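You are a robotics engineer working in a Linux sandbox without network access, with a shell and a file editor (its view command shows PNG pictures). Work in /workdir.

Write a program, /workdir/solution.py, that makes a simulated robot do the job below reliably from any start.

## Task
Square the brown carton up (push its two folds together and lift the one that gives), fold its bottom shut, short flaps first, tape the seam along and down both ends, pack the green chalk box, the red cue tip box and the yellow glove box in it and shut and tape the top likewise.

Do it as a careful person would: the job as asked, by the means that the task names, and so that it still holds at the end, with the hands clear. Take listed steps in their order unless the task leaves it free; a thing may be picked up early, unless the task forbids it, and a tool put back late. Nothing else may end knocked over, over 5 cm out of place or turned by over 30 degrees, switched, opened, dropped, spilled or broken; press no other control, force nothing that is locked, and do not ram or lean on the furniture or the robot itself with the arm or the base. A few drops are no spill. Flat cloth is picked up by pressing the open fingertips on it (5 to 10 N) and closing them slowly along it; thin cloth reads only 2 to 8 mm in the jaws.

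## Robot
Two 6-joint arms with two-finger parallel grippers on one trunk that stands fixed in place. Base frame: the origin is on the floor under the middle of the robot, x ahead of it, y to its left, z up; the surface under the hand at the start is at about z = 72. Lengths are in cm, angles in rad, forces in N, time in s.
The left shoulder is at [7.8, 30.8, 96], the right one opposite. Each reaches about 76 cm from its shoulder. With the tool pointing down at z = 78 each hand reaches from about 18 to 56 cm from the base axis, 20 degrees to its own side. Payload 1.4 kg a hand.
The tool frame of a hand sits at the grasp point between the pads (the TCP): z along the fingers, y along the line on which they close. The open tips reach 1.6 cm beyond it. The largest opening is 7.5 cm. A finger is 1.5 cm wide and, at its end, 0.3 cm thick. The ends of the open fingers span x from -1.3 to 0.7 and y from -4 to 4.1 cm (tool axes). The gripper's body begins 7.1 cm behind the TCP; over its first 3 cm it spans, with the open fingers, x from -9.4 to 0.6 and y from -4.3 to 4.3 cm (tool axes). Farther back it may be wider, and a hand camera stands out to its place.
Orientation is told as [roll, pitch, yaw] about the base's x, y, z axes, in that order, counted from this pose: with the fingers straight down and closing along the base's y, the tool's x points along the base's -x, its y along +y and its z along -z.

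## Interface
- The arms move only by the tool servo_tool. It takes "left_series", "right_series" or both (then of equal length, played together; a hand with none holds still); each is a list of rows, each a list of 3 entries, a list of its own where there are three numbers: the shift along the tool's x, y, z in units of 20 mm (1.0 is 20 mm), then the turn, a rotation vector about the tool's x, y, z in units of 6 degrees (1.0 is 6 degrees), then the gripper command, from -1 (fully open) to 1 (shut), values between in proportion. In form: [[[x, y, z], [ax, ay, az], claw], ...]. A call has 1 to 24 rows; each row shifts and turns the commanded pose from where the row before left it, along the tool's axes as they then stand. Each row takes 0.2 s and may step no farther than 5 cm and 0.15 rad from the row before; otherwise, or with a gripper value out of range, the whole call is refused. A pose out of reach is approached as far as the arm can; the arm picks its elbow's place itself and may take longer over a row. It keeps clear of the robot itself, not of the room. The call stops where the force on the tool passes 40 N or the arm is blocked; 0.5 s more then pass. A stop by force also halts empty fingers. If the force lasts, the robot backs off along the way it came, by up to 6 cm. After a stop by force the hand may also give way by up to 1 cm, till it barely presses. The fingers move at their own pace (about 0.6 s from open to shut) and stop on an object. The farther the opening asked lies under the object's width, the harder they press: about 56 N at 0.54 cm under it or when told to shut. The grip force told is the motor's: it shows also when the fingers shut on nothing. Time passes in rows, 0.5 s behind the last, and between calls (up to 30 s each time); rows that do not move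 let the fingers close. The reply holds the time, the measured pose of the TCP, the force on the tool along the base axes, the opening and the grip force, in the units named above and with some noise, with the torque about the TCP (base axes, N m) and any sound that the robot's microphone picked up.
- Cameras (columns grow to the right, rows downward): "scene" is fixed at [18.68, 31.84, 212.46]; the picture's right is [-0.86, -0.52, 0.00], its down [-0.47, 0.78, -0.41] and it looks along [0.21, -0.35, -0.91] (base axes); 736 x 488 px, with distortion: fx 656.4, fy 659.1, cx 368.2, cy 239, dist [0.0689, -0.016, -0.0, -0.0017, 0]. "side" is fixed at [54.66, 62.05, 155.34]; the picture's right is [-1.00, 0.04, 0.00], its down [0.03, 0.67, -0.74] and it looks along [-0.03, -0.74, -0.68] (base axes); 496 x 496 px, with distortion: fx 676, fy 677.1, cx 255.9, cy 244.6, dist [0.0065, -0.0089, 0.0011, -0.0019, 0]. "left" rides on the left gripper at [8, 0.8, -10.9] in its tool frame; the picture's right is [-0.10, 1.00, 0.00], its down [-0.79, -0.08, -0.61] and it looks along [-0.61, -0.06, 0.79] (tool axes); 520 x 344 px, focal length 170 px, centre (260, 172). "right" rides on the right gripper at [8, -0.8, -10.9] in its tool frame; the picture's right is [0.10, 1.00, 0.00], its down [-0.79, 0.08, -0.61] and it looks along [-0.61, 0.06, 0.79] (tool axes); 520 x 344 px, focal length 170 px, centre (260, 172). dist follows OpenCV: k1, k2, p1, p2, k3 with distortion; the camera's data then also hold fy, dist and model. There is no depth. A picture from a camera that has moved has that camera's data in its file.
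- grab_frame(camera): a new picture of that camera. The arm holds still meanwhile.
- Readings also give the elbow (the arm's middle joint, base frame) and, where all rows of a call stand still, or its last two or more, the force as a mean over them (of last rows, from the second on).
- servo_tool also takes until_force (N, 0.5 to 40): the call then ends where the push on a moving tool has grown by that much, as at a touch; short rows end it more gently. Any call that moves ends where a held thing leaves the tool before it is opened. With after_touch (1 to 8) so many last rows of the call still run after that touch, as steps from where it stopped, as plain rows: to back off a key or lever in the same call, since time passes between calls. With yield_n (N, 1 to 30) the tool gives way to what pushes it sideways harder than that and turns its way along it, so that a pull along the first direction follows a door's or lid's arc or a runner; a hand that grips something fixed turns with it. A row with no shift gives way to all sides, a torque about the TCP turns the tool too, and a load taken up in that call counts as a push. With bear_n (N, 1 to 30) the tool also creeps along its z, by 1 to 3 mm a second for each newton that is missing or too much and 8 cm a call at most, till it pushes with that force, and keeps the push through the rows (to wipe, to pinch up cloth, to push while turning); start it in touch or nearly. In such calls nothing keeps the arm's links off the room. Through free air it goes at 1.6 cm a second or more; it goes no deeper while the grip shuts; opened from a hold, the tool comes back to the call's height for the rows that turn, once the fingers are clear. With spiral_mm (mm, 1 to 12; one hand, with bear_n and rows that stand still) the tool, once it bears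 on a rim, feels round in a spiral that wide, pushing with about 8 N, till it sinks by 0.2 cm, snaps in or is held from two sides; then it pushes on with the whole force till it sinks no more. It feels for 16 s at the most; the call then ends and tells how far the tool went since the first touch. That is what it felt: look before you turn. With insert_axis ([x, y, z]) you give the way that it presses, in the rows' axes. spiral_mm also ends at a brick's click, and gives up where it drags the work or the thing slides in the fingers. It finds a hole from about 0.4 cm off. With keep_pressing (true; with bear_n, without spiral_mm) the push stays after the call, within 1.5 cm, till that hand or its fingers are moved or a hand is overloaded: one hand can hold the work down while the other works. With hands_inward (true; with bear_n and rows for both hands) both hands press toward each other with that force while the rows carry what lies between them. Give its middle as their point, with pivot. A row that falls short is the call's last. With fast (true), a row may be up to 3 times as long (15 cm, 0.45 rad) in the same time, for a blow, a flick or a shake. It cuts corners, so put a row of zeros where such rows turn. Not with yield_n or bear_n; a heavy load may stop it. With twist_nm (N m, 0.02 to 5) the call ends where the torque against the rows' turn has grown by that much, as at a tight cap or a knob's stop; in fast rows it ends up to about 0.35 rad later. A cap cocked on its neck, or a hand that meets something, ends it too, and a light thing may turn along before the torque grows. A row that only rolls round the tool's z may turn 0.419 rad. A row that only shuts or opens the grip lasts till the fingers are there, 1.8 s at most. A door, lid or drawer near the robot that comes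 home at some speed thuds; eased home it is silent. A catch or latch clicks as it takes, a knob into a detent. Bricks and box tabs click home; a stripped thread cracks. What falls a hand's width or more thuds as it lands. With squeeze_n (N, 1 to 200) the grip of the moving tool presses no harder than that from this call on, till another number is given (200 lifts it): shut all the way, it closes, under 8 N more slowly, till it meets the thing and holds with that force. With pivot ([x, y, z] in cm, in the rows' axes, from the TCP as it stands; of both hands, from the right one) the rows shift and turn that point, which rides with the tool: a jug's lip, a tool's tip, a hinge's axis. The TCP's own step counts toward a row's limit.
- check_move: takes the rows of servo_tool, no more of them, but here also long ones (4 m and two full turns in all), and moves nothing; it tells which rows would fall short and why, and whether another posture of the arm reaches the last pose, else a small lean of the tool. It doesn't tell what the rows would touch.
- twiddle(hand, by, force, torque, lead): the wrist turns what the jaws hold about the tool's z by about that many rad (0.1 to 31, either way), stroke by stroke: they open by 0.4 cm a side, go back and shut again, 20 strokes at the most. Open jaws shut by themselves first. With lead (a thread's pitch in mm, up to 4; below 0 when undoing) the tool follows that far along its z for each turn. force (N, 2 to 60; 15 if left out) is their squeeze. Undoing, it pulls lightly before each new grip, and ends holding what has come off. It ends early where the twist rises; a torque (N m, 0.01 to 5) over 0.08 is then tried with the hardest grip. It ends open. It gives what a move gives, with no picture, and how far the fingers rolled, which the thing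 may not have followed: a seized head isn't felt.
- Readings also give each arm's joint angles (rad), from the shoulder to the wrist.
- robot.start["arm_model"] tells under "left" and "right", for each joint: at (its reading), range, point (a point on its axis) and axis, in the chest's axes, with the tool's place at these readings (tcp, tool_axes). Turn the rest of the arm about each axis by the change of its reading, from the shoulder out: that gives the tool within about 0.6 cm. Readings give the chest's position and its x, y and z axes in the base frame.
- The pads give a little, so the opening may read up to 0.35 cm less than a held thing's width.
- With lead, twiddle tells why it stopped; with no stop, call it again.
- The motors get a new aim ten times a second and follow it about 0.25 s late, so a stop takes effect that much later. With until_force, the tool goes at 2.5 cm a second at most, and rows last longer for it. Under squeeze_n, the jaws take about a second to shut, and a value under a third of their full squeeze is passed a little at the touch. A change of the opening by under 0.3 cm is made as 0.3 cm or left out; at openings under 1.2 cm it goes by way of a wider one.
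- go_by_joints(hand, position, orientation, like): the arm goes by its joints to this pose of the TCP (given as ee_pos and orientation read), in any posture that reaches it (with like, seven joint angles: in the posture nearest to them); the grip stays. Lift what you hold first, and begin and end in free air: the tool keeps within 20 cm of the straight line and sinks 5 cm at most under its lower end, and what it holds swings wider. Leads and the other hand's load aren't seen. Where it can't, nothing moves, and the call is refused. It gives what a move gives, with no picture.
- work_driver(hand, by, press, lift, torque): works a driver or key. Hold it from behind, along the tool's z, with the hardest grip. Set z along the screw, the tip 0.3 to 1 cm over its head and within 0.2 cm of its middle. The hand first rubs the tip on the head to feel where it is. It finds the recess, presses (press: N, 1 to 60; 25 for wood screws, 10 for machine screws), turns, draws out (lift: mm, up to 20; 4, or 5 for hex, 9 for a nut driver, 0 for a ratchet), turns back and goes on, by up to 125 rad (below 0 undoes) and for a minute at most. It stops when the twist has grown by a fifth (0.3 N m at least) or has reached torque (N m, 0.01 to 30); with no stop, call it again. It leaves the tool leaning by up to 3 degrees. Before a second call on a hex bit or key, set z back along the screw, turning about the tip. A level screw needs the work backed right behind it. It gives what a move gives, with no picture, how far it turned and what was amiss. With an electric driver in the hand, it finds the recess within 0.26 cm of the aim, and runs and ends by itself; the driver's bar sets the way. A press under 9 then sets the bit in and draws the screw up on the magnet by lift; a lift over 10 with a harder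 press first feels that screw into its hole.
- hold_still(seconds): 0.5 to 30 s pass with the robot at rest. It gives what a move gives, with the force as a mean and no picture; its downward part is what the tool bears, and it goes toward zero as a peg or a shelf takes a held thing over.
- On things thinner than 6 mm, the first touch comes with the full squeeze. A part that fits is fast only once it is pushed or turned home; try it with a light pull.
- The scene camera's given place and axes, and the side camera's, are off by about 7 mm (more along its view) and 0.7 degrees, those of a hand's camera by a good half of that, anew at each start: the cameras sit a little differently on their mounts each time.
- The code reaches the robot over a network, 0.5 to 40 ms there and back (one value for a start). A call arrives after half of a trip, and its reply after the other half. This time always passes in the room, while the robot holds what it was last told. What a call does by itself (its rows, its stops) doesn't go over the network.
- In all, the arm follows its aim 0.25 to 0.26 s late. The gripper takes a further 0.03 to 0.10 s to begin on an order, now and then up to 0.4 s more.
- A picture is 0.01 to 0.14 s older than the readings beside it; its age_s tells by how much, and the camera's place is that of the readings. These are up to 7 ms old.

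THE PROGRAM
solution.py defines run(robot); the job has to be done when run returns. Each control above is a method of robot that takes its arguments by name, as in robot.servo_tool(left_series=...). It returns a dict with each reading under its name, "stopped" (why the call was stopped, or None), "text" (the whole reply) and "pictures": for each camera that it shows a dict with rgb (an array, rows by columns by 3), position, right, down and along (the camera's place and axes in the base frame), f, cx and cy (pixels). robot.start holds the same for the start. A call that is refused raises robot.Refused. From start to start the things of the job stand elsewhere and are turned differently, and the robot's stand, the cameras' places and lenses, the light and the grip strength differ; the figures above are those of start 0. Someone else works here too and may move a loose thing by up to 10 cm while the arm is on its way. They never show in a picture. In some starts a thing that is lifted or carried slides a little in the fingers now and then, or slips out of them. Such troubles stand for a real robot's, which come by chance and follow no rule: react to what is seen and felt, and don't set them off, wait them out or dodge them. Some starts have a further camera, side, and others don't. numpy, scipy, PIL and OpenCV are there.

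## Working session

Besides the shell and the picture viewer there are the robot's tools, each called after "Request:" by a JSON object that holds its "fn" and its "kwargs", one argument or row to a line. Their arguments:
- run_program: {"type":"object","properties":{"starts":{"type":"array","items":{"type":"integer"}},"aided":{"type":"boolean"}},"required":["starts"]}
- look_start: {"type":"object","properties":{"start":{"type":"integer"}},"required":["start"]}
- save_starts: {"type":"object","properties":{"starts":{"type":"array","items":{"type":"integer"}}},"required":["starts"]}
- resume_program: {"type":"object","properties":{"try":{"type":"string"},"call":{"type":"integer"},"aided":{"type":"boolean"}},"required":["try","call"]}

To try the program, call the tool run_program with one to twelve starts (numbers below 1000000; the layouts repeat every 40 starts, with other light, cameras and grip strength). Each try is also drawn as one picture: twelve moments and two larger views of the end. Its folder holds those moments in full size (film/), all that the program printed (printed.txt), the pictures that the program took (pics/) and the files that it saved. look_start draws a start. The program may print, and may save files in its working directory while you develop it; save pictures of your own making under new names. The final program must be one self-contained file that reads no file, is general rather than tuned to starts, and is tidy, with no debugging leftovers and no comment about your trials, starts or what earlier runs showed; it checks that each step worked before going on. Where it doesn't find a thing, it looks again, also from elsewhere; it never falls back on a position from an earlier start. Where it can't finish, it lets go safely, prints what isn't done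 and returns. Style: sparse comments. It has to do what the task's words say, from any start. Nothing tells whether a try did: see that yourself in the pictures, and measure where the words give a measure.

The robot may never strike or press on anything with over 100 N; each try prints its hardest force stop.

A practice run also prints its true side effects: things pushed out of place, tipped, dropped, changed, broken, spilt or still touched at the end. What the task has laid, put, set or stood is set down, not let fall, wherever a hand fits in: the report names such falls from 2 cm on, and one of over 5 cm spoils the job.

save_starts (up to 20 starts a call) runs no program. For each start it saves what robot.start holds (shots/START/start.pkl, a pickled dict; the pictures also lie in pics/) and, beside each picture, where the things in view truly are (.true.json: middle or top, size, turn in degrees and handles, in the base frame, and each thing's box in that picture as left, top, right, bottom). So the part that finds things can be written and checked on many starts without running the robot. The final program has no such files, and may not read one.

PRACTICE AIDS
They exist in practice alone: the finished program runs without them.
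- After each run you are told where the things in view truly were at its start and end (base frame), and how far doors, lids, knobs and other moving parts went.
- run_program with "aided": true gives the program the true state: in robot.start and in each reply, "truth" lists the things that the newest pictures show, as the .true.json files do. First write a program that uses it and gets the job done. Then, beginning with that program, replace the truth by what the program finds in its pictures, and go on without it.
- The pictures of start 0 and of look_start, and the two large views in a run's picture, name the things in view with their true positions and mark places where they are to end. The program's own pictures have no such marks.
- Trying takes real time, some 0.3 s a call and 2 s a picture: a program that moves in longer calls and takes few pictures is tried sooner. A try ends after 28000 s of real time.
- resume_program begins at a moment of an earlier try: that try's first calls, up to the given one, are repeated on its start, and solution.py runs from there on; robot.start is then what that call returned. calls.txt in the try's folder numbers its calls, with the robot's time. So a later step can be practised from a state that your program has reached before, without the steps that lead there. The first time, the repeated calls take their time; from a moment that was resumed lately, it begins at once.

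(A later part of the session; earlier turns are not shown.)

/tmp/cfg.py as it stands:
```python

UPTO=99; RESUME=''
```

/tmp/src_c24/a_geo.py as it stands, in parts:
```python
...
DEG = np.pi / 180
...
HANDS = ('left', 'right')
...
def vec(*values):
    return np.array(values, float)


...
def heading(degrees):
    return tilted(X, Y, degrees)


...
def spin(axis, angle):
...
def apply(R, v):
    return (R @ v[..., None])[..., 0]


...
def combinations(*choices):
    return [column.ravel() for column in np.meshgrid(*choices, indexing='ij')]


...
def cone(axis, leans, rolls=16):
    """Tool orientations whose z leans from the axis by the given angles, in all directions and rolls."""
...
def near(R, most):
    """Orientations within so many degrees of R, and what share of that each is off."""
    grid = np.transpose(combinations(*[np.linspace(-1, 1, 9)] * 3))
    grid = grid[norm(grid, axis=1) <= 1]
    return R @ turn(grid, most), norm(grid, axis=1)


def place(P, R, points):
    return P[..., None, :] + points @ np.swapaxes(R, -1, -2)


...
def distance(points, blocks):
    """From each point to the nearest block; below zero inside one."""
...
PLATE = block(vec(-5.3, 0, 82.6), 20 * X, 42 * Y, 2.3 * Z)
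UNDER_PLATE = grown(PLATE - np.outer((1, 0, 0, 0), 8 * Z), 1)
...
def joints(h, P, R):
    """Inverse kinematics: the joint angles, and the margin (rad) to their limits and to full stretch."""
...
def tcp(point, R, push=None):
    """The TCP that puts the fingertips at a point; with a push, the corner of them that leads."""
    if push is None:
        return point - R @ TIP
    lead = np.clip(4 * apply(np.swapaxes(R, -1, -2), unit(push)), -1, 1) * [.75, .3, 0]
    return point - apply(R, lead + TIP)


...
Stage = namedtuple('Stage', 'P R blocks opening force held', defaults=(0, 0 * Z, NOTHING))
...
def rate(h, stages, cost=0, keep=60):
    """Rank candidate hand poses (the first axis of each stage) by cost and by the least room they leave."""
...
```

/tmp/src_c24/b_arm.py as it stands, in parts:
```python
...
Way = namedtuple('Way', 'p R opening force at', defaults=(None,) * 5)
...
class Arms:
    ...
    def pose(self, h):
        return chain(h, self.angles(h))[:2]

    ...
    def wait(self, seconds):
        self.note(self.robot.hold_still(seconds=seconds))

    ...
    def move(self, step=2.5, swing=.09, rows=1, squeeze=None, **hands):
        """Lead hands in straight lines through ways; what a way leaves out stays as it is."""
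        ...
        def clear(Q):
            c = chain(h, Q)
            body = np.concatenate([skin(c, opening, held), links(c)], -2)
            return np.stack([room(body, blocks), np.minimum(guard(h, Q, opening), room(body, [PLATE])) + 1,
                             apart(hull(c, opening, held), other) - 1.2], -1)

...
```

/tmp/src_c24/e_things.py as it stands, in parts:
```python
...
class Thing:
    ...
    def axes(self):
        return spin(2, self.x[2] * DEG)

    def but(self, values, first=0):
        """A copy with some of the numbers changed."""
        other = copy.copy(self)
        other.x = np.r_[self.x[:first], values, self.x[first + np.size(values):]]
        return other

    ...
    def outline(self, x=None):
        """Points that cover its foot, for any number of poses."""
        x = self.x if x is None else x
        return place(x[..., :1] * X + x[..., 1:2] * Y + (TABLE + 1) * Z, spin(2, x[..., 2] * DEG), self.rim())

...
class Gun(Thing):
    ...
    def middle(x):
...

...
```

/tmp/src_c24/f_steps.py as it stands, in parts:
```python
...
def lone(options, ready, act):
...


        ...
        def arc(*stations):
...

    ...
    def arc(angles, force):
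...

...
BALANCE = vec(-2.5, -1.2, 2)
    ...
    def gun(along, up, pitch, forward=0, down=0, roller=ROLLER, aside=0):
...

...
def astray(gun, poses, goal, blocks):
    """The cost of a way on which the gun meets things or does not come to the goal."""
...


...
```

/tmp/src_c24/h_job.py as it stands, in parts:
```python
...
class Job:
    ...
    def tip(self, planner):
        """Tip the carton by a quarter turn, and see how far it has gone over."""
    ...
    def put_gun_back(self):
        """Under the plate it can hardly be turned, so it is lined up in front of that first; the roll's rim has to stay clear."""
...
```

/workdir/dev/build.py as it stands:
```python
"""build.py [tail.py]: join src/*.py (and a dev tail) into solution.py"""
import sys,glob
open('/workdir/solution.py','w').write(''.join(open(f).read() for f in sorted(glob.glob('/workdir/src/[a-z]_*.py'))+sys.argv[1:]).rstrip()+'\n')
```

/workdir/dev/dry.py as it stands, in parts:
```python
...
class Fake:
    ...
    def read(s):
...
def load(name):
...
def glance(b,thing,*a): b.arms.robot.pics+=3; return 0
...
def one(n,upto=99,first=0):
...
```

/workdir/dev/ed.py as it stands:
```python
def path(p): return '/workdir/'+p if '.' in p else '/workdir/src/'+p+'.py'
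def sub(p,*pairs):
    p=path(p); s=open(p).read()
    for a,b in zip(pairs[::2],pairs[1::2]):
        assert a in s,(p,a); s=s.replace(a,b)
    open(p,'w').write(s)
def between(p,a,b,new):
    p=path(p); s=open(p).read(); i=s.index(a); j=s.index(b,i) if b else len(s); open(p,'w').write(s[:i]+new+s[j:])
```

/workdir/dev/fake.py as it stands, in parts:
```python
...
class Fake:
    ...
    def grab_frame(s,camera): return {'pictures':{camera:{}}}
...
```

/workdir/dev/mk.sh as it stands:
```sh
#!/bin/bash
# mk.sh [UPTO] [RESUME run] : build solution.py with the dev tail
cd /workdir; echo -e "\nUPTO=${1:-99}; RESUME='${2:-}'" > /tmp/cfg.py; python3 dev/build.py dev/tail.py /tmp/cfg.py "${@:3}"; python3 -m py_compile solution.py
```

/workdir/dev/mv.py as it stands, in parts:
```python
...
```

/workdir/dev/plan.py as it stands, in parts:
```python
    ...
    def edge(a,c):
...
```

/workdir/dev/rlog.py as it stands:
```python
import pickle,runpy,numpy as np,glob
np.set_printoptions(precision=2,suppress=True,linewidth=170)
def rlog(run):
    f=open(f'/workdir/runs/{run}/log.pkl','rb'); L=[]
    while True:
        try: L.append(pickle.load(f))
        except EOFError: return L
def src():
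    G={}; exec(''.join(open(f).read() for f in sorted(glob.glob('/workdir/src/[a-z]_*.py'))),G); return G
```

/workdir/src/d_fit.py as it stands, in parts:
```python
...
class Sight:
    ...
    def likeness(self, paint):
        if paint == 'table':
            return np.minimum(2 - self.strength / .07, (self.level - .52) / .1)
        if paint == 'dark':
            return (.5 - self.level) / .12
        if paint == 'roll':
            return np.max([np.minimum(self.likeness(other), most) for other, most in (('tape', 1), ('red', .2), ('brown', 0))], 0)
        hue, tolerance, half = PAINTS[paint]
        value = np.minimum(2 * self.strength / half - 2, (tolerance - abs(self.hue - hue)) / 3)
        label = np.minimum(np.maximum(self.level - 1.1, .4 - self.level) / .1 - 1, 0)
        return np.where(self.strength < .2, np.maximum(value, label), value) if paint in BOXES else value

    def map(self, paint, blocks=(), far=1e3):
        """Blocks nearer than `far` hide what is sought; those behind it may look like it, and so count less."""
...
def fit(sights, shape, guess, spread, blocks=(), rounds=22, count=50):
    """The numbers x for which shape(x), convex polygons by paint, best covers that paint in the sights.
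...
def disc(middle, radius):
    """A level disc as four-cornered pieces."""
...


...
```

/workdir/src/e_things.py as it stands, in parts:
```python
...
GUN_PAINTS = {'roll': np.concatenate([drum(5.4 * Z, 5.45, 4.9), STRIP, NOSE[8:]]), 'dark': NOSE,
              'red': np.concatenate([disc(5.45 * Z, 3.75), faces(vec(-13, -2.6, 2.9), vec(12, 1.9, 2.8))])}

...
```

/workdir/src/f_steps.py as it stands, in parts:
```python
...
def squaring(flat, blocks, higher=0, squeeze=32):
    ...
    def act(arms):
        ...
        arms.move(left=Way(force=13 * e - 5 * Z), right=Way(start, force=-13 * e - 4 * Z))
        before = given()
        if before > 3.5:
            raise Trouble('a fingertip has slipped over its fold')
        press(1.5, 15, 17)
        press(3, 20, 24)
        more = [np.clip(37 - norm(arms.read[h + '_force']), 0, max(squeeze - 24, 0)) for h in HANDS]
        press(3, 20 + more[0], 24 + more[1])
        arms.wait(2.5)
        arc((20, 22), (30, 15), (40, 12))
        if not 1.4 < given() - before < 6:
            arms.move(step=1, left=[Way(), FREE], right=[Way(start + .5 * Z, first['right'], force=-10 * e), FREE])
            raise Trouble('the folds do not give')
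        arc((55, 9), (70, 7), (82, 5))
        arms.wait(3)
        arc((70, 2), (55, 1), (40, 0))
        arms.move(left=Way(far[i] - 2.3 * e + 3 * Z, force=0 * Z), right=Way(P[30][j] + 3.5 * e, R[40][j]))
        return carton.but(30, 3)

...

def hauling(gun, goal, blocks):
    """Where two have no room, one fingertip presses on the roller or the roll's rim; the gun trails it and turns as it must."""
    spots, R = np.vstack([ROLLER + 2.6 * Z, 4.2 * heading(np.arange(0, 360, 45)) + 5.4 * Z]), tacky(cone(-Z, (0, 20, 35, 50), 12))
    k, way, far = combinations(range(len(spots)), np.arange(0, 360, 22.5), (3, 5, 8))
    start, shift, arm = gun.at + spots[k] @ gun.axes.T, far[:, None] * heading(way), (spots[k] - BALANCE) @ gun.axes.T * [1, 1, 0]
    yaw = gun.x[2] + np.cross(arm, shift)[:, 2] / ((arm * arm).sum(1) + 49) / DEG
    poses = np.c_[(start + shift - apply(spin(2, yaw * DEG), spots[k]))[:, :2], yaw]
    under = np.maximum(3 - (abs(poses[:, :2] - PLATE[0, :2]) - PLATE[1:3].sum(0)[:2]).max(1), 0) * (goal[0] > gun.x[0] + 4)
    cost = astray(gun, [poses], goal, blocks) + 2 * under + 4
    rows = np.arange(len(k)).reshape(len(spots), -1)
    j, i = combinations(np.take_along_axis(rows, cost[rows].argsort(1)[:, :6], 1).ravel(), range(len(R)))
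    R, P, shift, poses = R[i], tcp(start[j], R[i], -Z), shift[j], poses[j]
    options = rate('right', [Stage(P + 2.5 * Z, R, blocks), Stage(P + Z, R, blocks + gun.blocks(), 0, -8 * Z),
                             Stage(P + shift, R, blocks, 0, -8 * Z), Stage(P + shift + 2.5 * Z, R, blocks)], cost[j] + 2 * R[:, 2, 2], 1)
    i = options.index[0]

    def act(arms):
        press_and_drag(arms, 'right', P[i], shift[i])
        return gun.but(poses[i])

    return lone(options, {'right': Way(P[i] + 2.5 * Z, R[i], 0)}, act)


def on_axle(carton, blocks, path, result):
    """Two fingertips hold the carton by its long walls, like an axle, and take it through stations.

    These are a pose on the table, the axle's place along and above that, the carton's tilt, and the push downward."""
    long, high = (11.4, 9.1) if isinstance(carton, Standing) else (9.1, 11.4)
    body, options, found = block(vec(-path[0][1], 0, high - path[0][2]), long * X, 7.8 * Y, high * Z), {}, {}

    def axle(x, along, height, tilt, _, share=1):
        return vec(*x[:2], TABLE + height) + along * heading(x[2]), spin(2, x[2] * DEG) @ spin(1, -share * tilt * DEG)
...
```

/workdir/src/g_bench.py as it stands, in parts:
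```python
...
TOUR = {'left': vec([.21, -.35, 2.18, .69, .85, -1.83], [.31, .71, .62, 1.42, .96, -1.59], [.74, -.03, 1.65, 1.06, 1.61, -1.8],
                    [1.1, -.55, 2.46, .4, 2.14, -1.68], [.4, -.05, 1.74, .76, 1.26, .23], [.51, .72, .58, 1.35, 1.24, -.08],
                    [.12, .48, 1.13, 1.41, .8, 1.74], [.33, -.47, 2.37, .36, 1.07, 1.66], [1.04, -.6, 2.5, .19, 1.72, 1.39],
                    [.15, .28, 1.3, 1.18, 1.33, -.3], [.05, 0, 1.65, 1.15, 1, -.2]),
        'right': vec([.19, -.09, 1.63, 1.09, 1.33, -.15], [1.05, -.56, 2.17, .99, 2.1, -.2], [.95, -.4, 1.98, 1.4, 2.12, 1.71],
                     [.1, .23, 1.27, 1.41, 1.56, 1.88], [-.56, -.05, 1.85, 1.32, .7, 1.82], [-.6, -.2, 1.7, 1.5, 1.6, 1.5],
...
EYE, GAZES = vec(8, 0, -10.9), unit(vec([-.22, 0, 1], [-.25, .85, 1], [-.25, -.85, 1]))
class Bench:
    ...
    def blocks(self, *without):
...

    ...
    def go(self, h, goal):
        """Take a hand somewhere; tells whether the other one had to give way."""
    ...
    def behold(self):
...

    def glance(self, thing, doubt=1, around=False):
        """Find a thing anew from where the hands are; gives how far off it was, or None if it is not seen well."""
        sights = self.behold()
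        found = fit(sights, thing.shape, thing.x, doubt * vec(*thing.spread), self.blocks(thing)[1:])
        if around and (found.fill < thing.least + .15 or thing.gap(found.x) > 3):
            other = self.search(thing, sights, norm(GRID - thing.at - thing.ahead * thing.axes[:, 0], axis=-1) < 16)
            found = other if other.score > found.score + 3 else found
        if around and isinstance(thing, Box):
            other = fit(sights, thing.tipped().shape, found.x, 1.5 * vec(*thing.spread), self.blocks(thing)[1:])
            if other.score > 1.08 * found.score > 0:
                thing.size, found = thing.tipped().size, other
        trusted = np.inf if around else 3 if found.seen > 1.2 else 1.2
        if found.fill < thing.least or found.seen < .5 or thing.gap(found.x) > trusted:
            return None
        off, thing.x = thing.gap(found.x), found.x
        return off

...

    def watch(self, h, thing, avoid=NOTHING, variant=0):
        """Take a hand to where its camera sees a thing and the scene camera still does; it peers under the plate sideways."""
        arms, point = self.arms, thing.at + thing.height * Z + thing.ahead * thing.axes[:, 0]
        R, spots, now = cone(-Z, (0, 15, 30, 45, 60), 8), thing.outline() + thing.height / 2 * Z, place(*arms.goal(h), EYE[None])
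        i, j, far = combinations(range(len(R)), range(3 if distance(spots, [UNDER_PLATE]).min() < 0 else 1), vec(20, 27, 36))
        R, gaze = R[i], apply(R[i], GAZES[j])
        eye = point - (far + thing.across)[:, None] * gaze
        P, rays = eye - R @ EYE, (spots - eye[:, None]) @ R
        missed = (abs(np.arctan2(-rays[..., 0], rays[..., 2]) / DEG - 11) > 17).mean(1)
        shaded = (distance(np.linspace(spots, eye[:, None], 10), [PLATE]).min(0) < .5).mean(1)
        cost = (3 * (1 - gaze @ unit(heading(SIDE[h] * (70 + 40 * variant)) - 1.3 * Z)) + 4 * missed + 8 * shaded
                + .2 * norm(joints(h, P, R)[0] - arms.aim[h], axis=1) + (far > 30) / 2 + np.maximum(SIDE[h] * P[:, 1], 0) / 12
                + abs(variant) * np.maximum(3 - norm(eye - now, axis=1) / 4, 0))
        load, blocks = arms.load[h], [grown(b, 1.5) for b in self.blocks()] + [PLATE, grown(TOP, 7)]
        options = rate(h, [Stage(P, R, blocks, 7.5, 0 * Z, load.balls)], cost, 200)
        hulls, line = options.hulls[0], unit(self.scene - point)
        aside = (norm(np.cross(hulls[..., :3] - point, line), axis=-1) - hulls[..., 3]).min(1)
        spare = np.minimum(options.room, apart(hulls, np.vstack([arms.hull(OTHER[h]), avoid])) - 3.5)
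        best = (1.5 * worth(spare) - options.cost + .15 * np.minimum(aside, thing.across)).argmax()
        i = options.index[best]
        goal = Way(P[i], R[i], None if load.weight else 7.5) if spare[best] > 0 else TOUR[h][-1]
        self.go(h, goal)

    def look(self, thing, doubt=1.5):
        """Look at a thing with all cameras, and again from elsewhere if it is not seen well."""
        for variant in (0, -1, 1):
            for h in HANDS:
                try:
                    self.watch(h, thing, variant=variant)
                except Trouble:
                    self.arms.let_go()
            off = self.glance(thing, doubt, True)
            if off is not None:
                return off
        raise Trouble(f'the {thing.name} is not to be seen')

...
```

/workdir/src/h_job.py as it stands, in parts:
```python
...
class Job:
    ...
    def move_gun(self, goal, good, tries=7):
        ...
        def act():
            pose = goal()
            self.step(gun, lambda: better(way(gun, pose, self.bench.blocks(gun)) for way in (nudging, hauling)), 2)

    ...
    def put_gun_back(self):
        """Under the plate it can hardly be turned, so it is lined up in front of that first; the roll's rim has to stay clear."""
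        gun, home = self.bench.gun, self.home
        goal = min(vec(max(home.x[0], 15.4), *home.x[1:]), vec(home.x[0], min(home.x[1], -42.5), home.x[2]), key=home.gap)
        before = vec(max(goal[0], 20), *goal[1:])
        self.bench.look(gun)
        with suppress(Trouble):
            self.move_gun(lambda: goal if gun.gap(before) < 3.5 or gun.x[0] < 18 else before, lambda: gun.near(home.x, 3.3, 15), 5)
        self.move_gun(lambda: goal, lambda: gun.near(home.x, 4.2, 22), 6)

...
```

```bash
cd /workdir && cat > /tmp/e1.py <<'E'
from ed import *
sub('d_fit',"""        if paint == 'roll':
            return np.max([np.minimum(self.likeness(other), most) for other, most in (('tape', 1), ('red', .2), ('brown', 0))], 0)
""","""        if paint == 'roll':
            return np.max([np.minimum(self.likeness(other), most) for other, most in (('tape', 1), ('hub', .2), ('brown', 0))], 0)
        if paint == 'hub':
            return np.maximum(self.likeness('red'), np.minimum((.3 - self.level) / .08, 0))
""")
sub('e_things',"""              'red': np.concatenate([disc(5.45""","""              'hub': np.concatenate([disc(5.45""")
E
dev/py /tmp/e1.py; grep -n "GUN_PAINTS" src/*.py | cut -c1-150
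cat > /tmp/q7.py <<'E'
from dry import *
import inspect,textwrap,dry
srcw=textwrap.dedent(open('/workdir/src/g_bench.py').read().split('    def watch')[1].split('    def look')[0].join(['    def watch','']))
def variant(*subs):
    s=srcw
    for a,b in zip(subs[::2],subs[1::2]): assert a in s,a; s=s.replace(a,b)
    s=s.replace('self.go(h, goal)','arms.aim[h]=joints(h,P[i],R[i])[0] if spare[best]>0 else TOUR[h][-1]; return eye[i].round().astype(int), round(shaded[i],2), round(spare[best],1)')
    ns=dict(G); exec(s,ns); return ns['watch']
W={'now':variant(),'w20':variant('8 * shaded','20 * shaded','eye[:, None], 10)','eye[:, None], 24)'),
 'w20n':variant('8 * shaded','20 * shaded','eye[:, None], 10)','eye[:, None], 24)','vec(20, 27, 36)','vec(15, 20, 27, 36)','(0, 15, 30, 45, 60), 8','(0, 15, 30, 45, 60), 12')}
for name in ('14_1','14_4','14_11','30_4','30_11','35_4','13_4','20_4'):
    for k,w in W.items():
        try: job=load(name)
        except FileNotFoundError: job=one(int(name.split('_')[0]),int(name.split('_')[1]))
        b=job.bench; b.gun.x=job.home.x.copy(); out=''
        for v in (0,-1):
            for h in HANDS: out+=' %s%s'%(h[0],w(b,h,b.gun,variant=v))
        print(name,k,out.replace('array','').replace('np.float64',''),flush=True)
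E
ls /tmp/dry | wc -l; timeout 570 dev/py /tmp/q7.py | sed 's/  */ /g' | cut -c1-200
```

```text
src/e_things.py:95:GUN_PAINTS = {'roll': np.concatenate([drum(5.4 * Z, 5.45, 4.9), STRIP, NOSE[8:]]), 'dark': NOSE,
src/e_things.py:121:        return {paint: posed(x, pieces) for paint, pieces in GUN_PAINTS.items()}
src/g_bench.py:149:            return {'roll': (p + x[:, :3] @ axes.T)[:, None, None] + (GUN_PAINTS['roll'] - HOLD[0]) @ np.swapaxes(Q, 1, 2)[:, None]
634
14_1 now l(([41, -7, 82]), (0.0), (3.0)) r(([ 2, -55, 109]), (0.42), (3.0)) l(([ 35, -18, 89]), (0.08), (2.5)) r(([ 12, -46, 112]), (0.54), (3.0))
14_1 w20 l(([41, -7, 82]), (0.0), (3.0)) r(([ 22, -59, 104]), (0.42), (2.0)) l(([ 32, -13, 87]), (0.17), (2.9)) r(([ 19, -61, 94]), (0.33), (0.7))
14_1 w20n l(([41, -7, 82]), (0.0), (3.0)) r(([ 4, -64, 93]), (0.17), (0.7)) l(([41, -7, 82]), (0.0), (3.0)) r(([ 8, -59, 107]), (0.42), (3.0))
14_4 now l(([23, 2, 91]), (0.83), (2.2)) r(([ 2, -55, 109]), (0.42), (3.0)) l(([ 35, -18, 89]), (0.08), (2.5)) r(([ 12, -46, 112]), (0.54), (3.0))
14_4 w20 l(([23, 2, 91]), (0.83), (2.2)) r(([ 30, -20, 85]), (0.17), (1.9)) l(([ 7, -6, 107]), (1.0), (3.0)) r(([ 22, -59, 104]), (0.42), (2.0))
14_4 w20n l(([23, 2, 91]), (0.83), (2.2)) r(([ 4, -64, 93]), (0.17), (0.7)) l(([ 34, -15, 87]), (0.21), (2.8)) r(([ 8, -59, 107]), (0.42), (3.0))
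14_11 now l(([34, -6, 95]), (0.46), (1.2)) r(([ 2, -55, 109]), (0.42), (3.0)) l(([ 35, -18, 89]), (0.08), (2.5)) r(([ 12, -46, 112]), (0.54), (3.0))
14_11 w20 l(([34, -6, 95]), (0.67), (1.2)) r(([ 30, -20, 85]), (0.17), (1.9)) l(([30, -1, 90]), (0.5), (3.0)) r(([ 22, -59, 104]), (0.42), (2.0))
14_11 w20n l(([32, -3, 91]), (0.5), (0.5)) r(([ 4, -64, 93]), (0.17), (0.7)) l(([40, -9, 90]), (0.17), (3.0)) r(([ 8, -59, 107]), (0.42), (3.0))
30_4 now l(([ 24, -4, 102]), (0.54), (3.0)) r(([ 9, -53, 110]), (0.42), (3.0)) l(([ 36, -14, 87]), (0.08), (2.8)) r(([ 1, -56, 99]), (0.42), (2.6))
30_4 w20 l(([ 24, -4, 102]), (0.58), (3.0)) r(([ 12, -63, 95]), (0.21), (0.6)) l(([ 36, -14, 87]), (0.08), (2.8)) r(([ 16, -54, 102]), (0.38), (3.0))
30_4 w20n l(([ 26, -5, 103]), (0.54), (2.2)) r(([ 30, -24, 84]), (0.04), (2.5)) l(([ 31, -11, 88]), (0.17), (0.6)) r(([ 6, -56, 94]), (0.33), (3.0))
30_11 now l(([ 20, -3, 102]), (0.67), (1.2)) r(([ 9, -53, 110]), (0.42), (3.0)) l(([33, -2, 90]), (0.21), (3.0)) r(([ 1, -56, 99]), (0.42), (2.6))
30_11 w20 l(([ 20, -3, 102]), (0.67), (1.2)) r(([ 12, -63, 95]), (0.21), (0.6)) l(([33, -2, 90]), (0.17), (3.0)) r(([ 33, -21, 85]), (0.08), (2.4))
30_11 w20n l(([22, 4, 84]), (0.21), (1.1)) r(([ 30, -24, 84]), (0.04), (2.5)) l(([37, -4, 90]), (0.17), (2.7)) r(([ 6, -56, 94]), (0.33), (3.0))
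35_4 now l(([23, 4, 93]), (0.5), (3.0)) r(([ 17, -63, 90]), (0.17), (1.9)) l(([ 29, -14, 85]), (0.04), (3.0)) r(([ 2, -59, 94]), (0.33), (2.6))
35_4 w20 l(([23, 4, 93]), (0.5), (3.0)) r(([ 17, -63, 90]), (0.12), (1.9)) l(([ 29, -14, 85]), (0.08), (3.0)) r(([ 17, -63, 90]), (0.12), (1.9))
35_4 w20n l(([26, 3, 93]), (0.38), (1.1)) r(([ 13, -65, 88]), (0.08), (2.2)) l(([ 26, -18, 83]), (0.04), (2.8)) r(([ 13, -65, 88]), (0.08), (2.2))
13_4 now l(([25, 9, 93]), (0.29), (2.9)) r(([ 34, -44, 96]), (0.17), (3.0)) l(([ 37, -1, 101]), (0.21), (3.0)) r(([ 20, -50, 108]), (0.42), (3.0))
13_4 w20 l(([ 37, -1, 101]), (0.21), (2.7)) r(([ 38, -41, 93]), (0.12), (2.9)) l(([25, 9, 93]), (0.33), (2.9)) r(([ 38, -19, 88]), (0.08), (2.2))
13_4 w20n l(([21, -4, 81]), (0.0), (1.3)) r(([ 38, -41, 93]), (0.12), (2.9)) l(([ 38, -3, 102]), (0.21), (3.0)) r(([ 38, -19, 88]), (0.08), (2.2))
20_4 now l(([25, 5, 93]), (0.29), (3.0)) r(([ 20, -54, 108]), (0.33), (3.0)) l(([ 37, -5, 101]), (0.17), (3.0)) r(([ 15, -60, 95]), (0.29), (2.4))
20_4 w20 l(([25, 5, 93]), (0.33), (3.0)) r(([ 39, -44, 93]), (0.08), (2.6)) l(([ 37, -5, 101]), (0.21), (3.0)) r(([ 20, -57, 98]), (0.33), (2.8))
20_4 w20n l(([21, -8, 81]), (0.0), (1.4)) r(([ 35, -33, 90]), (0.08), (2.4)) l(([ 37, -19, 87]), (0.0), (2.1)) r(([ 8, -58, 87]), (0.12), (1.0))
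```

```bash
cd /workdir && cat > /tmp/e2.py <<'E'
from ed import *
sub('g_bench','''    def glance(self, thing, doubt=1, around=False):''','''    def glance(self, thing, doubt=1, around=False, earlier=()):''',
'''        sights = self.behold()
        found = fit(sights, thing.shape, thing.x, doubt''','''        sights = [*earlier, *self.behold()]
        found = fit(sights, thing.shape, thing.x, doubt''',
'''        trusted = np.inf if around else 3 if found.seen > 1.2 else 1.2
''','''        trusted = (1.2, 3, np.inf)[around + int(found.seen > 1.2)]
''',
'''        R, spots, now = cone(-Z, (0, 15, 30, 45, 60), 8), thing.outline() + thing.height / 2 * Z, place(*arms.goal(h), EYE[None])
        i, j, far = combinations(range(len(R)), range(3 if distance(spots, [UNDER_PLATE]).min() < 0 else 1), vec(20, 27, 36))
''','''        spots, now = thing.outline() + thing.height / 2 * Z, place(*arms.goal(h), EYE[None])
        under = distance(spots, [UNDER_PLATE]).min() < 0
        R = cone(-Z, (0, 15, 30, 45, 60), 12 if under else 8)
        i, j, far = combinations(range(len(R)), range(3 if under else 1), vec(20, 27, 36))
''',
'''eye[:, None], 10), [PLATE])''','''eye[:, None], 20), [PLATE])''',
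'''+ 4 * missed + 8 * shaded''','''+ 4 * missed + 32 * shaded ** 2''',
'''        for variant in (0, -1, 1):
            for h in HANDS:''','''        earlier = []
        for variant in (0, -1, 1):
            for h in HANDS:''',
'''            off = self.glance(thing, doubt, True)
            if off is not None:
                return off
''','''            off = self.glance(thing, doubt, True, earlier)
            if off is not None:
                return off
            earlier += self.sights
''')
sub('f_steps','''def hauling(gun, goal, blocks):''','''def trailing(gun, spots, shift):
    """Where spots of the gun are, and the poses to which it comes when a fingertip takes them along."""
    start, arm = gun.at + spots @ gun.axes.T, (spots - BALANCE) @ gun.axes.T * [1, 1, 0]
    yaw = gun.x[2] + np.cross(arm, shift)[:, 2] / ((arm * arm).sum(1) + 49) / DEG
    return start, np.c_[(start + shift - apply(spin(2, yaw * DEG), spots))[:, :2], yaw]


def hauling(gun, goal, blocks):''',
'''    start, shift, arm = gun.at + spots[k] @ gun.axes.T, far[:, None] * heading(way), (spots[k] - BALANCE) @ gun.axes.T * [1, 1, 0]
    yaw = gun.x[2] + np.cross(arm, shift)[:, 2] / ((arm * arm).sum(1) + 49) / DEG
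    poses = np.c_[(start + shift - apply(spin(2, yaw * DEG), spots[k]))[:, :2], yaw]
''','''    shift = far[:, None] * heading(way)
    start, poses = trailing(gun, spots[k], shift)
''',
'''def on_axle(carton, blocks, path, result):''','''def shoving(gun, goal, blocks):
    """A leaning fingertip pushes the roll by its side, and can so follow it to the plate's edge."""
    side, slant, far = combinations(np.r_[50:171:15, 225:286:15], (-20, 0, 20), (2, 3, 4.5, 6, 8))
    way, R = -heading(gun.x[2] + side + slant), cone(-Z, (20, 35, 50, 65), 12)
    start, poses = trailing(gun, 5.45 * heading(side) + 2.7 * Z, far[:, None] * way)
    cost = astray(gun, [poses], goal, blocks) + abs(slant) / 60 + 2.5
    j, i = combinations(cost.argsort()[:30], range(len(R)))
    R, way, P = R[i], way[j], tcp(start[j], R[i], way[j])
    ready, end = P - 2.5 * way + Z, P + far[j, None] * way
    options = rate('right', [Stage(P - way, R, blocks + gun.blocks()), Stage(ready, R, blocks), Stage(end, R, blocks, 0, 3 * way)], cost[j], 1)
    i = options.index[0]

    def act(arms):
        arms.move(step=.6, right=[Way(P[i] - way[i]), Way(P[i], force=3 * way[i]), Way(end[i]), Way(ready[i], force=0 * Z)])
        return gun.but(poses[j[i]])

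    return lone(options, {'right': Way(ready[i], R[i], 0)}, act)


def on_axle(carton, blocks, path, result):''')
sub('h_job','for way in (nudging, hauling)), 2)','for way in (nudging, hauling, shoving)), 2)',
'''        """Under the plate it can hardly be turned, so it is lined up in front of that first; the roll's rim has to stay clear."""
        gun, home = self.bench.gun, self.home
        goal = min(vec(max(home.x[0], 15.4), *home.x[1:]), vec(home.x[0], min(home.x[1], -42.5), home.x[2]), key=home.gap)
        before = vec(max(goal[0], 20), *goal[1:])
''','''        """Under the plate it can hardly be turned, so it is lined up in front of that first."""
        gun, goal = self.bench.gun, self.home.x
        before = vec(max(goal[0], 20), *goal[1:])
''','lambda: gun.near(home.x, 3.3, 15), 5)','lambda: gun.near(goal, 2.8, 15), 6)','gun.near(home.x, 4.2, 22), 6)','gun.near(goal, 4, 22), 6)')
E
dev/py /tmp/e2.py && python3 dev/build.py && cat > /tmp/q8.py <<'E'
from dry import *
import sys
for n in map(int,sys.argv[1:]):
    job=load('%d_11'%n); gun=job.bench.gun; out=[]
    f=Job.step
    def step(j,thing,planner,doubt=1.5):
        f(j,thing,planner,doubt); out.append('%s>%s'%(Fake.now.log[-1],thing.x.round(1)))
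    Job.step=step
    print(n,'home',job.home.x.round(1),'from',gun.x.round(1))
    try: job.put_gun_back()
    except Exception as e: print('EXC',repr(e))
    Job.step=f
    print('  ',' '.join(out),'off %.1f %.0f'%(norm(gun.middle(gun.x)-gun.middle(job.home.x)),gun.x[2]-job.home.x[2]),[x for x in Fake.now.log if x[0]=='!'],Fake.now.warn,flush=True)
E
(timeout 500 dev/py /tmp/q8.py 14 35 13 11 & timeout 500 dev/py /tmp/q8.py 30 20 31 19; wait) | sed 's/  */ /g' | cut -c1-420
```

```text
30 home [ 11.8 -39.9 -43. ] from [ 30.5 -32. -83.6]
EXC ValueError('shape mismatch: objects cannot be broadcast to a single shape. Mismatch is between arg 0 with shape (9882, 6) and arg 1 with shape (22320, 1).')
 off 22.8 -41 [] {}
14 home [ 8.3 -39.3 -60. ] from [ 26.4 -34.1 -89.3]
EXC ValueError('shape mismatch: objects cannot be broadcast to a single shape. Mismatch is between arg 0 with shape (10293, 6) and arg 1 with shape (22320, 1).')
 off 20.7 -29 [] {}
20 home [ 14.9 -36.5 -51. ] from [ 26. -42.6 -108. ]
EXC ValueError('shape mismatch: objects cannot be broadcast to a single shape. Mismatch is between arg 0 with shape (9928, 6) and arg 1 with shape (22320, 1).')
 off 15.1 -57 [] {}
35 home [ 12.4 -37.3 -45. ] from [ 31.6 -42.6 -76.1]
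EXC ValueError('shape mismatch: objects cannot be broadcast to a single shape. Mismatch is between arg 0 with shape (9192, 6) and arg 1 with shape (22320, 1).')
 off 21.2 -31 [] {}
31 home [ 16. -40.7 -60. ] from [ 27.6 -42.7 -94. ]
EXC ValueError('shape mismatch: objects cannot be broadcast to a single shape. Mismatch is between arg 0 with shape (9728, 6) and arg 1 with shape (22320, 1).')
 off 13.6 -34 [] {}
13 home [ 14.7 -32.7 -23. ] from [ 26.1 -38.3 -111.2]
EXC ValueError('shape mismatch: objects cannot be broadcast to a single shape. Mismatch is between arg 0 with shape (10558, 6) and arg 1 with shape (22320, 1).')
 off 15.8 -88 [] {}
19 home [ 16.6 -43. -53. ] from [ 28.6 -49. -93. ]
EXC ValueError('shape mismatch: objects cannot be broadcast to a single shape. Mismatch is between arg 0 with shape (9080, 6) and arg 1 with shape (22320, 1).')
 off 15.0 -40 [] {}
11 home [ 15.9 -40.9 -45. ] from [ 27.8 -49.4 -85. ]
EXC ValueError('shape mismatch: objects cannot be broadcast to a single shape. Mismatch is between arg 0 with shape (9227, 6) and arg 1 with shape (22320, 1).')
 off 15.5 -40 [] {}
```

```bash
cd /workdir && cat > /tmp/e3.py <<'E'
from ed import *
sub('f_steps','Stage(end, R, blocks, 0, 3 * way)], cost[j], 1)','Stage(end, R, blocks)], cost[j], 1)')
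E
dev/py /tmp/e3.py && python3 dev/build.py && (timeout 500 dev/py /tmp/q8.py 14 35 13 11 & timeout 500 dev/py /tmp/q8.py 30 20 31 19; wait) | sed 's/  */ /g' | cut -c1-420
```

```text
30 home [ 11.8 -39.9 -43. ] from [ 30.5 -32. -83.6]
 nudgi:1.8>[ 20. -39.9 -43. ] shovi:1.2>[ 12. -40.5 -47.6] off 0.5 -5 [] {}
20 home [ 14.9 -36.5 -51. ] from [ 26. -42.6 -108. ]
 nudgi:0.3>[ 20.9 -37.4 -51. ] shovi:2.5>[ 14.9 -37. -54.5] off 0.3 -3 [] {}
31 home [ 16. -40.7 -60. ] from [ 27.6 -42.7 -94. ]
 nudgi:1.6>[ 20. -40.7 -60. ] nudgi:2.4>[ 17.2 -40.7 -60. ] off 1.2 0 [] {}
19 home [ 16.6 -43. -53. ] from [ 28.6 -49. -93. ]
 nudgi:0.7>[ 20. -43. -53.] nudgi:2.5>[ 16.6 -43. -53. ] off 0.0 0 [] {}
14 home [ 8.3 -39.3 -60. ] from [ 26.4 -34.1 -89.3]
 nudgi:2.3>[ 21. -38.5 -83.5] nudgi:1.5>[ 20. -39.3 -78.8] hauli:2.4>[ 19.1 -37.2 -69. ] nudgi:2.2>[ 19.5 -38.3 -67.2] shovi:2.6>[ 13.6 -37.5 -72.7] hauli:2.4>[ 14.2 -39.4 -65.3] shovi:2.3>[ 12.2 -39.7 -67.8] hauli:2.4>[ 13. -38.5 -58.5] shovi:2.2>[ 11.1 -39. -61. ] off 2.8 -1 [] {}
35 home [ 12.4 -37.3 -45. ] from [ 31.6 -42.6 -76.1]
 nudgi:1.1>[ 20. -37.3 -45. ] shovi:2.7>[ 12. -37.5 -49.6] off 0.2 -5 [] {}
13 home [ 14.7 -32.7 -23. ] from [ 26.1 -38.3 -111.2]
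 nudgi:0.7>[ 20. -32.7 -23. ] nudgi:2.7>[ 17.3 -32.7 -23. ] off 2.7 0 [] {}
11 home [ 15.9 -40.9 -45. ] from [ 27.8 -49.4 -85. ]
 nudgi:2.1>[ 20. -40.9 -45. ] nudgi:2.3>[ 17.1 -40.9 -45. ] off 1.2 0 [] {}
```

```bash
cd /workdir && cp -r src /tmp/src_c25 && cat > solution.py <<'E'
def run(robot):
    for c in ('scene','left','right','side'):
        try: robot.grab_frame(camera=c)
        except Exception as e: print(e)
E
```

```text
(no output)
```

Request:
{"fn": "resume_program", "kwargs": {
  "try": "116_start145",
  "call": 97,
  "aided": true
}}

```text
start 145: the program ran to its end; ended at 196 s after 4 calls; force stops 1, the hardest at 82 N; side effects: parcel right is still touched; parcel left is still touched; picture: runs/117_start145/film.png
truly, at the start (base frame, cm): brown carton middle [41.0, -1.2, 72.2], turned -159.0 degrees; green chalk box middle [50.0, 24.9, 73.4], turned -124.0 degrees; brown carton inside top [39.5, 2.9, 79.8], turned -159.0 degrees; red cue tip box middle [53.5, 13.4, 73.5], turned -44.0 degrees; yellow glove box middle [65.6, 6.3, 73.7], turned 175.0 degrees; brown carton back top flap middle [30.1, -14.8, 73.1], turned to 0.0 degrees (shut 90.0, open 0.0); brown carton back wall middle [27.0, -6.5, 73.1], turned to 178.0 degrees (shut 90.0, open 0.0); brown carton back bottom flap middle [23.9, 1.8, 73.1], turned to 0.0 degrees (shut 90.0, open 0.0); brown carton front top flap middle [44.1, -9.6, 72.2], turned to 0.0 degrees (shut 90.0, open 0.0); brown carton left bottom flap middle [41.3, 7.9, 72.8], turned to 0.0 degrees (shut 90.0, open 0.0); brown carton front bottom flap middle [37.9, 7.1, 72.2], turned to 0.0 degrees (shut 90.0, open 0.0); brown carton left top flap middle [47.3, -8.0, 72.8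], turned to 0.0 degrees (shut 90.0, open 0.0); brown carton left wall middle [44.3, 0.0, 72.8], turned to 2.0 degrees (shut 90.0, open 0.0); red tape gun middle [21.1, -37.3, 74.9], turned -40.0 degrees; carton leaflet middle [64.6, -28.8, 85.3], turned -147.0 degrees
truly, at the end (base frame, cm): brown carton middle [38.4, -3.4, 76.0], turned -120.0 degrees; green chalk box middle [50.0, 24.9, 73.4], turned -124.0 degrees; brown carton inside top [35.9, 1.1, 83.2], turned -120.0 degrees; red cue tip box middle [59.4, 20.2, 73.5], turned -44.0 degrees; yellow glove box middle [65.6, 6.3, 73.7], turned 175.0 degrees; brown carton right wall middle [31.1, -15.9, 86.3], turned to 36.7 degrees (shut 90.0, open 0.0); brown carton left wall middle [41.6, 2.2, 78.8], turned to 36.7 degrees (shut 90.0, open 0.0); brown carton back wall middle [34.4, -10.3, 89.0], turned to 143.3 degrees (shut 90.0, open 0.0); brown carton right top flap middle [38.4, -20.2, 86.3], turned to -0.0 degrees (shut 90.0, open 0.0); brown carton right bottom flap middle [23.8, -11.6, 86.3], turned to -0.0 degrees (shut 90.0, open 0.0); brown carton left top flap middle [49.0, -2.1, 78.8], turned to 0.0 degrees (shut 90.0, open 0.0); brown carton left bottom flap middle [34.3, 6.4, 78.8], turned to 0.0 degrees (shut 90.0, open 0.0); brown carton back top flap middle [42.0, -14.8, 89.0], turned to 0.0 degrees (shut 90.0, open 0.0); brown carton back bottom flap middle [26.7, -5.8, 89.0], turned to 0.0 degrees (shut 90.0, open 0.0); brown carton front top flap middle [46.0, -7.9, 76.1], turned to 1.0 degrees (shut 90.0, open 0.0); brown carton front bottom flap middle [30.7, 1.0, 76.1], turned to 0.2 degrees (shut 90.0, open 0.0)
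truly, parts that move: brown carton back top flap turns from 90 (shut) to 0 (open) degrees: 0 at the start, 0 to 0 on the way, 0 at the end; brown carton back wall turns from 90 (shut) to 0 (open) degrees: 178 at the start, 143.3 to 178 on the way, 143.3 at the end; brown carton back bottom flap turns from 90 (shut) to 0 (open) degrees: 0 at the start, 0 to 0 on the way, 0 at the end; brown carton front top flap turns from 90 (shut) to 0 (open) degrees: 0 at the start, 0 to 1 on the way, 1 at the end; brown carton left bottom flap turns from 90 (shut) to 0 (open) degrees: 0 at the start, 0 to 0 on the way, 0 at the end; brown carton front bottom flap turns from 90 (shut) to 0 (open) degrees: 0 at the start, 0 to 0.2 on the way, 0.2 at the end; brown carton left top flap turns from 90 (shut) to 0 (open) degrees: 0 at the start, 0 to 0 on the way, 0 at the end; brown carton left wall turns from 90 (shut) to 0 (open) degrees: 2 at the start, 2 to 36.7 on the way, 36.7 at the end
```

```bash
cd /workdir && python3 dev/build.py && ls runs/117_start145/pics && python3 - <<'E'
import cv2,glob,numpy as np
fs=sorted(glob.glob('/workdir/runs/117_start145/pics/*.png'))[-4:]
ims=[cv2.resize(cv2.imread(f),(600,420)) for f in fs]; print(fs)
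cv2.imwrite('/workdir/v/a.jpg',np.vstack([np.hstack(ims[:2]),np.hstack(ims[2:])]))
E
```

```text
118_scene.json
118_scene.png
119_left.json
119_left.png
120_right.json
120_right.png
121_side.json
121_side.png
['/workdir/runs/117_start145/pics/118_scene.png', '/workdir/runs/117_start145/pics/119_left.png', '/workdir/runs/117_start145/pics/120_right.png', '/workdir/runs/117_start145/pics/121_side.png']
```

View /workdir/v/a.jpg

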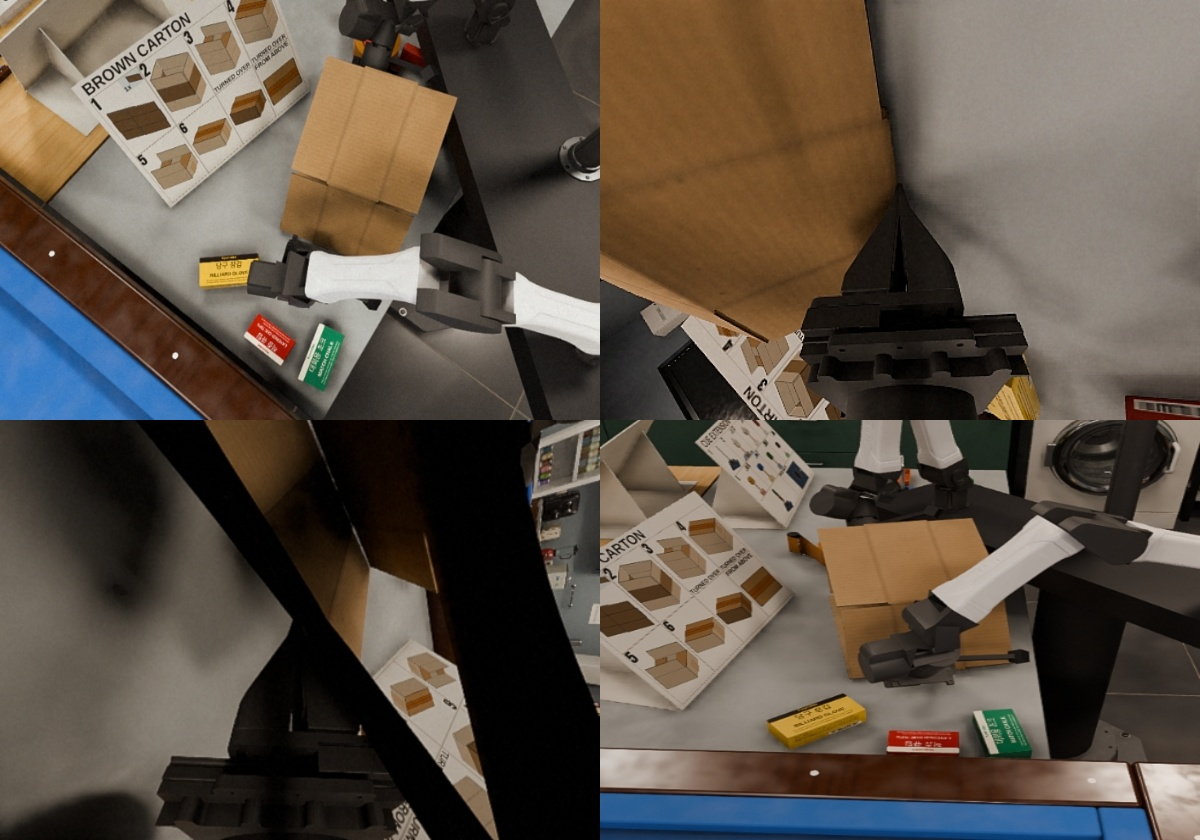

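```bash
cd /workdir && for r in runs/116_start* runs/11[2-5]_start*; do r=${r#runs/}; [ -f runs/$r/log.pkl ] || continue; for n in $(grep "ACT squaring" runs/$r/trace.txt | awk '{print $1}'); do echo -n "$r $n: "; dev/py dev/mv.py $r $((n+5)) $((n+9)) right 2>/dev/null | awk '{printf "%s/%s ", $11, $(NF-3)}'; grep -A3 "^ *$n .*ACT squaring" runs/$r/trace.txt | grep -o "done\|TROUBLE.\{25\}" | head -1; done; done 2>&1 | head -40
```

```text
116_start142 124: -0.4/-4 -0.3/-4 0.1/-8 1.5/-7 done
116_start143 73: -0.3/-6 -0.2/-10 -0.0/-13 0.3/-8 done
116_start144 83: 0.0/-2 0.1/-5 0.5/-8 2.6/-4 done
116_start145 88: -0.2/-10 0.1/-13 1.0/-17 4.0/-1 TROUBLE stopped in row 7 (left h
116_start146 90: -0.4/-4 -0.1/-5 0.4/-10 0.9/-4 done
116_start147 76: -0.0/-6 0.1/-10 0.6/-11 2.1/-5 done
116_start150 128: -0.5/-9 -0.4/-11 -0.2/-15 0.7/-9 done
116_start155 74: -0.3/-9 -0.1/-12 0.3/-16 0.9/-9 done
116_start172 73: -0.4/-6 -0.1/-10 0.4/-12 1.0/-6 done
116_start173 103: -0.1/-9 -0.1/-10 0.0/-15 -1.6/-11 TROUBLE the folds do not give @ 
116_start173 174: -0.3/-6 -0.3/-10 -0.1/-14 2.5/-6 done
116_start174 137: -0.4/-8 -0.1/-9 0.1/-13 1.7/-10 done
```

```bash
cd /workdir && cat > /tmp/e4.py <<'E'
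from ed import *
sub('f_steps','''        arms.wait(2.5)
        arc((20, 22), (30, 15), (40, 12))
''','''        # A fold that lifts the fingertip by itself gets less push, or it would run off the tip.
        if arms.pose('right')[0][2] > arms.goal('right')[0][2] + .7:
            arc((20, 17), (30, 12), (40, 10))
        else:
            arms.wait(2.5)
            arc((20, 22), (30, 15), (40, 12))
''')
E
dev/py /tmp/e4.py && ls runs/116_start145/ck00* && dev/mk.sh 2 116 && sed -n 1,200p dev/tail.py | grep -n "RESUME" | cut -c1-200
```

```text
runs/116_start145/ck0000.pkl
runs/116_start145/ck0054.pkl
runs/116_start145/ck0082.pkl
102:        d=next(filter(None,map(same,sorted(glob.glob('/workdir/runs/%s_start%s/ck*.pkl'%(RESUME,os.getcwd().split('start')[-1]))))))
```

Request:
{"fn": "resume_program", "kwargs": {
  "try": "116_start145",
  "call": 82,
  "aided": true
}}

```text
start 145: the program ran to its end; ended at 257 s after 40 calls; force stops 0; side effects: none; picture: runs/118_start145/film.png
truly, at the start (base frame, cm): brown carton middle [41.0, -1.2, 72.2], turned -159.0 degrees; green chalk box middle [50.0, 24.9, 73.4], turned -124.0 degrees; brown carton inside top [39.5, 2.9, 79.8], turned -159.0 degrees; red cue tip box middle [53.5, 13.4, 73.5], turned -44.0 degrees; yellow glove box middle [65.6, 6.3, 73.7], turned 175.0 degrees; brown carton back top flap middle [30.1, -14.8, 73.1], turned to 0.0 degrees (shut 90.0, open 0.0); brown carton back wall middle [27.0, -6.5, 73.1], turned to 178.0 degrees (shut 90.0, open 0.0); brown carton back bottom flap middle [23.9, 1.8, 73.1], turned to 0.0 degrees (shut 90.0, open 0.0); brown carton front top flap middle [44.1, -9.6, 72.2], turned to 0.0 degrees (shut 90.0, open 0.0); brown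 carton left bottom flap middle [41.3, 7.9, 72.8], turned to 0.0 degrees (shut 90.0, open 0.0); brown carton front bottom flap middle [37.9, 7.1, 72.2], turned to 0.0 degrees (shut 90.0, open 0.0); brown carton left top flap middle [47.3, -8.0, 72.8], turned to 0.0 degrees (shut 90.0, open 0.0); brown carton left wall middle [44.3, 0.0, 72.8], turned to 2.0 degrees (shut 90.0, open 0.0); red tape gun middle [21.1, -37.3, 74.9], turned -40.0 degrees; carton leaflet middle [64.6, -28.8, 85.3], turned -147.0 degrees
truly, at the end (base frame, cm): brown carton middle [43.5, 1.5, 72.2], turned -138.0 degrees; green chalk box middle [50.0, 24.9, 73.4], turned -124.0 degrees; brown carton inside top [40.5, 4.9, 79.9], turned -138.0 degrees; red cue tip box middle [59.4, 20.2, 73.5], turned -44.0 degrees; yellow glove box middle [66.3, 6.7, 73.7], turned 173.0 degrees; brown carton back bottom flap middle [37.5, 8.2, 87.5], turned to 0.0 degrees (shut 90.0, open 0.0); brown carton left bottom flap middle [46.1, 15.4, 79.9], turned to 0.0 degrees (shut 90.0, open 0.0); brown carton right top flap middle [40.9, -12.2, 79.9], turned to -0.0 degrees (shut 90.0, open 0.0); brown carton back wall middle [43.5, 1.6, 87.5], turned to 89.8 degrees (shut 90.0, open 0.0); brown carton left wall middle [51.8, 9.1, 79.9], turned to 90.2 degrees (shut 90.0, open 0.0); brown carton front bottom flap middle [37.5, 8.1, 72.2], turned to -0.0 degrees (shut 90.0, open 0.0); red tape gun middle [21.1, -37.3, 74.9], turned -40.0 degrees; brown carton right wall middle [35.2, -5.9, 79.9], turned to 90.2 degrees (shut 90.0, open 0.0); brown carton right bottom flap middle [29.5, 0.4, 79.9], turned to -0.0 degrees (shut 90.0, open 0.0); brown carton back top flap middle [49.5, -5.0, 87.6], turned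 to -0.1 degrees (shut 90.0, open 0.0); brown carton left top flap middle [57.4, 2.7, 79.9], turned to 1.3 degrees (shut 90.0, open 0.0)
truly, parts that move: brown carton back top flap turns from 90 (shut) to 0 (open) degrees: 0 at the start, -0.1 to 0 on the way, -0.1 at the end; brown carton back wall turns from 90 (shut) to 0 (open) degrees: 178 at the start, 45 to 178 on the way, 89.8 at the end; brown carton back bottom flap turns from 90 (shut) to 0 (open) degrees: 0 at the start, 0 to 0 on the way, 0 at the end; brown carton front top flap turns from 90 (shut) to 0 (open) degrees: 0 at the start, 0 to 0 on the way, 0 at the end; brown carton left bottom flap turns from 90 (shut) to 0 (open) degrees: 0 at the start, 0 to 0 on the way, 0 at the end; brown carton front bottom flap turns from 90 (shut) to 0 (open) degrees: 0 at the start, 0 to 0 on the way, -0 at the end; brown carton left top flap turns from 90 (shut) to 0 (open) degrees: 0 at the start, 0 to 1.8 on the way, 1.3 at the end; brown carton left wall turns from 90 (shut) to 0 (open) degrees: 2 at the start, 2 to 135 on the way, 90.2 at the end
END t257
```

```bash
cd /workdir && cp -r src/* /tmp/src_c25/ && dev/mk.sh && rm -f runs/11[2-5]*/log.pkl; df -h /workdir | tail -1; free -m | head -2
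```

```text
/dev/vda        252G   29G   53G  36% /
               total        used        free      shared  buff/cache   available
Mem:            3984         347        3420          13         460        3636
```

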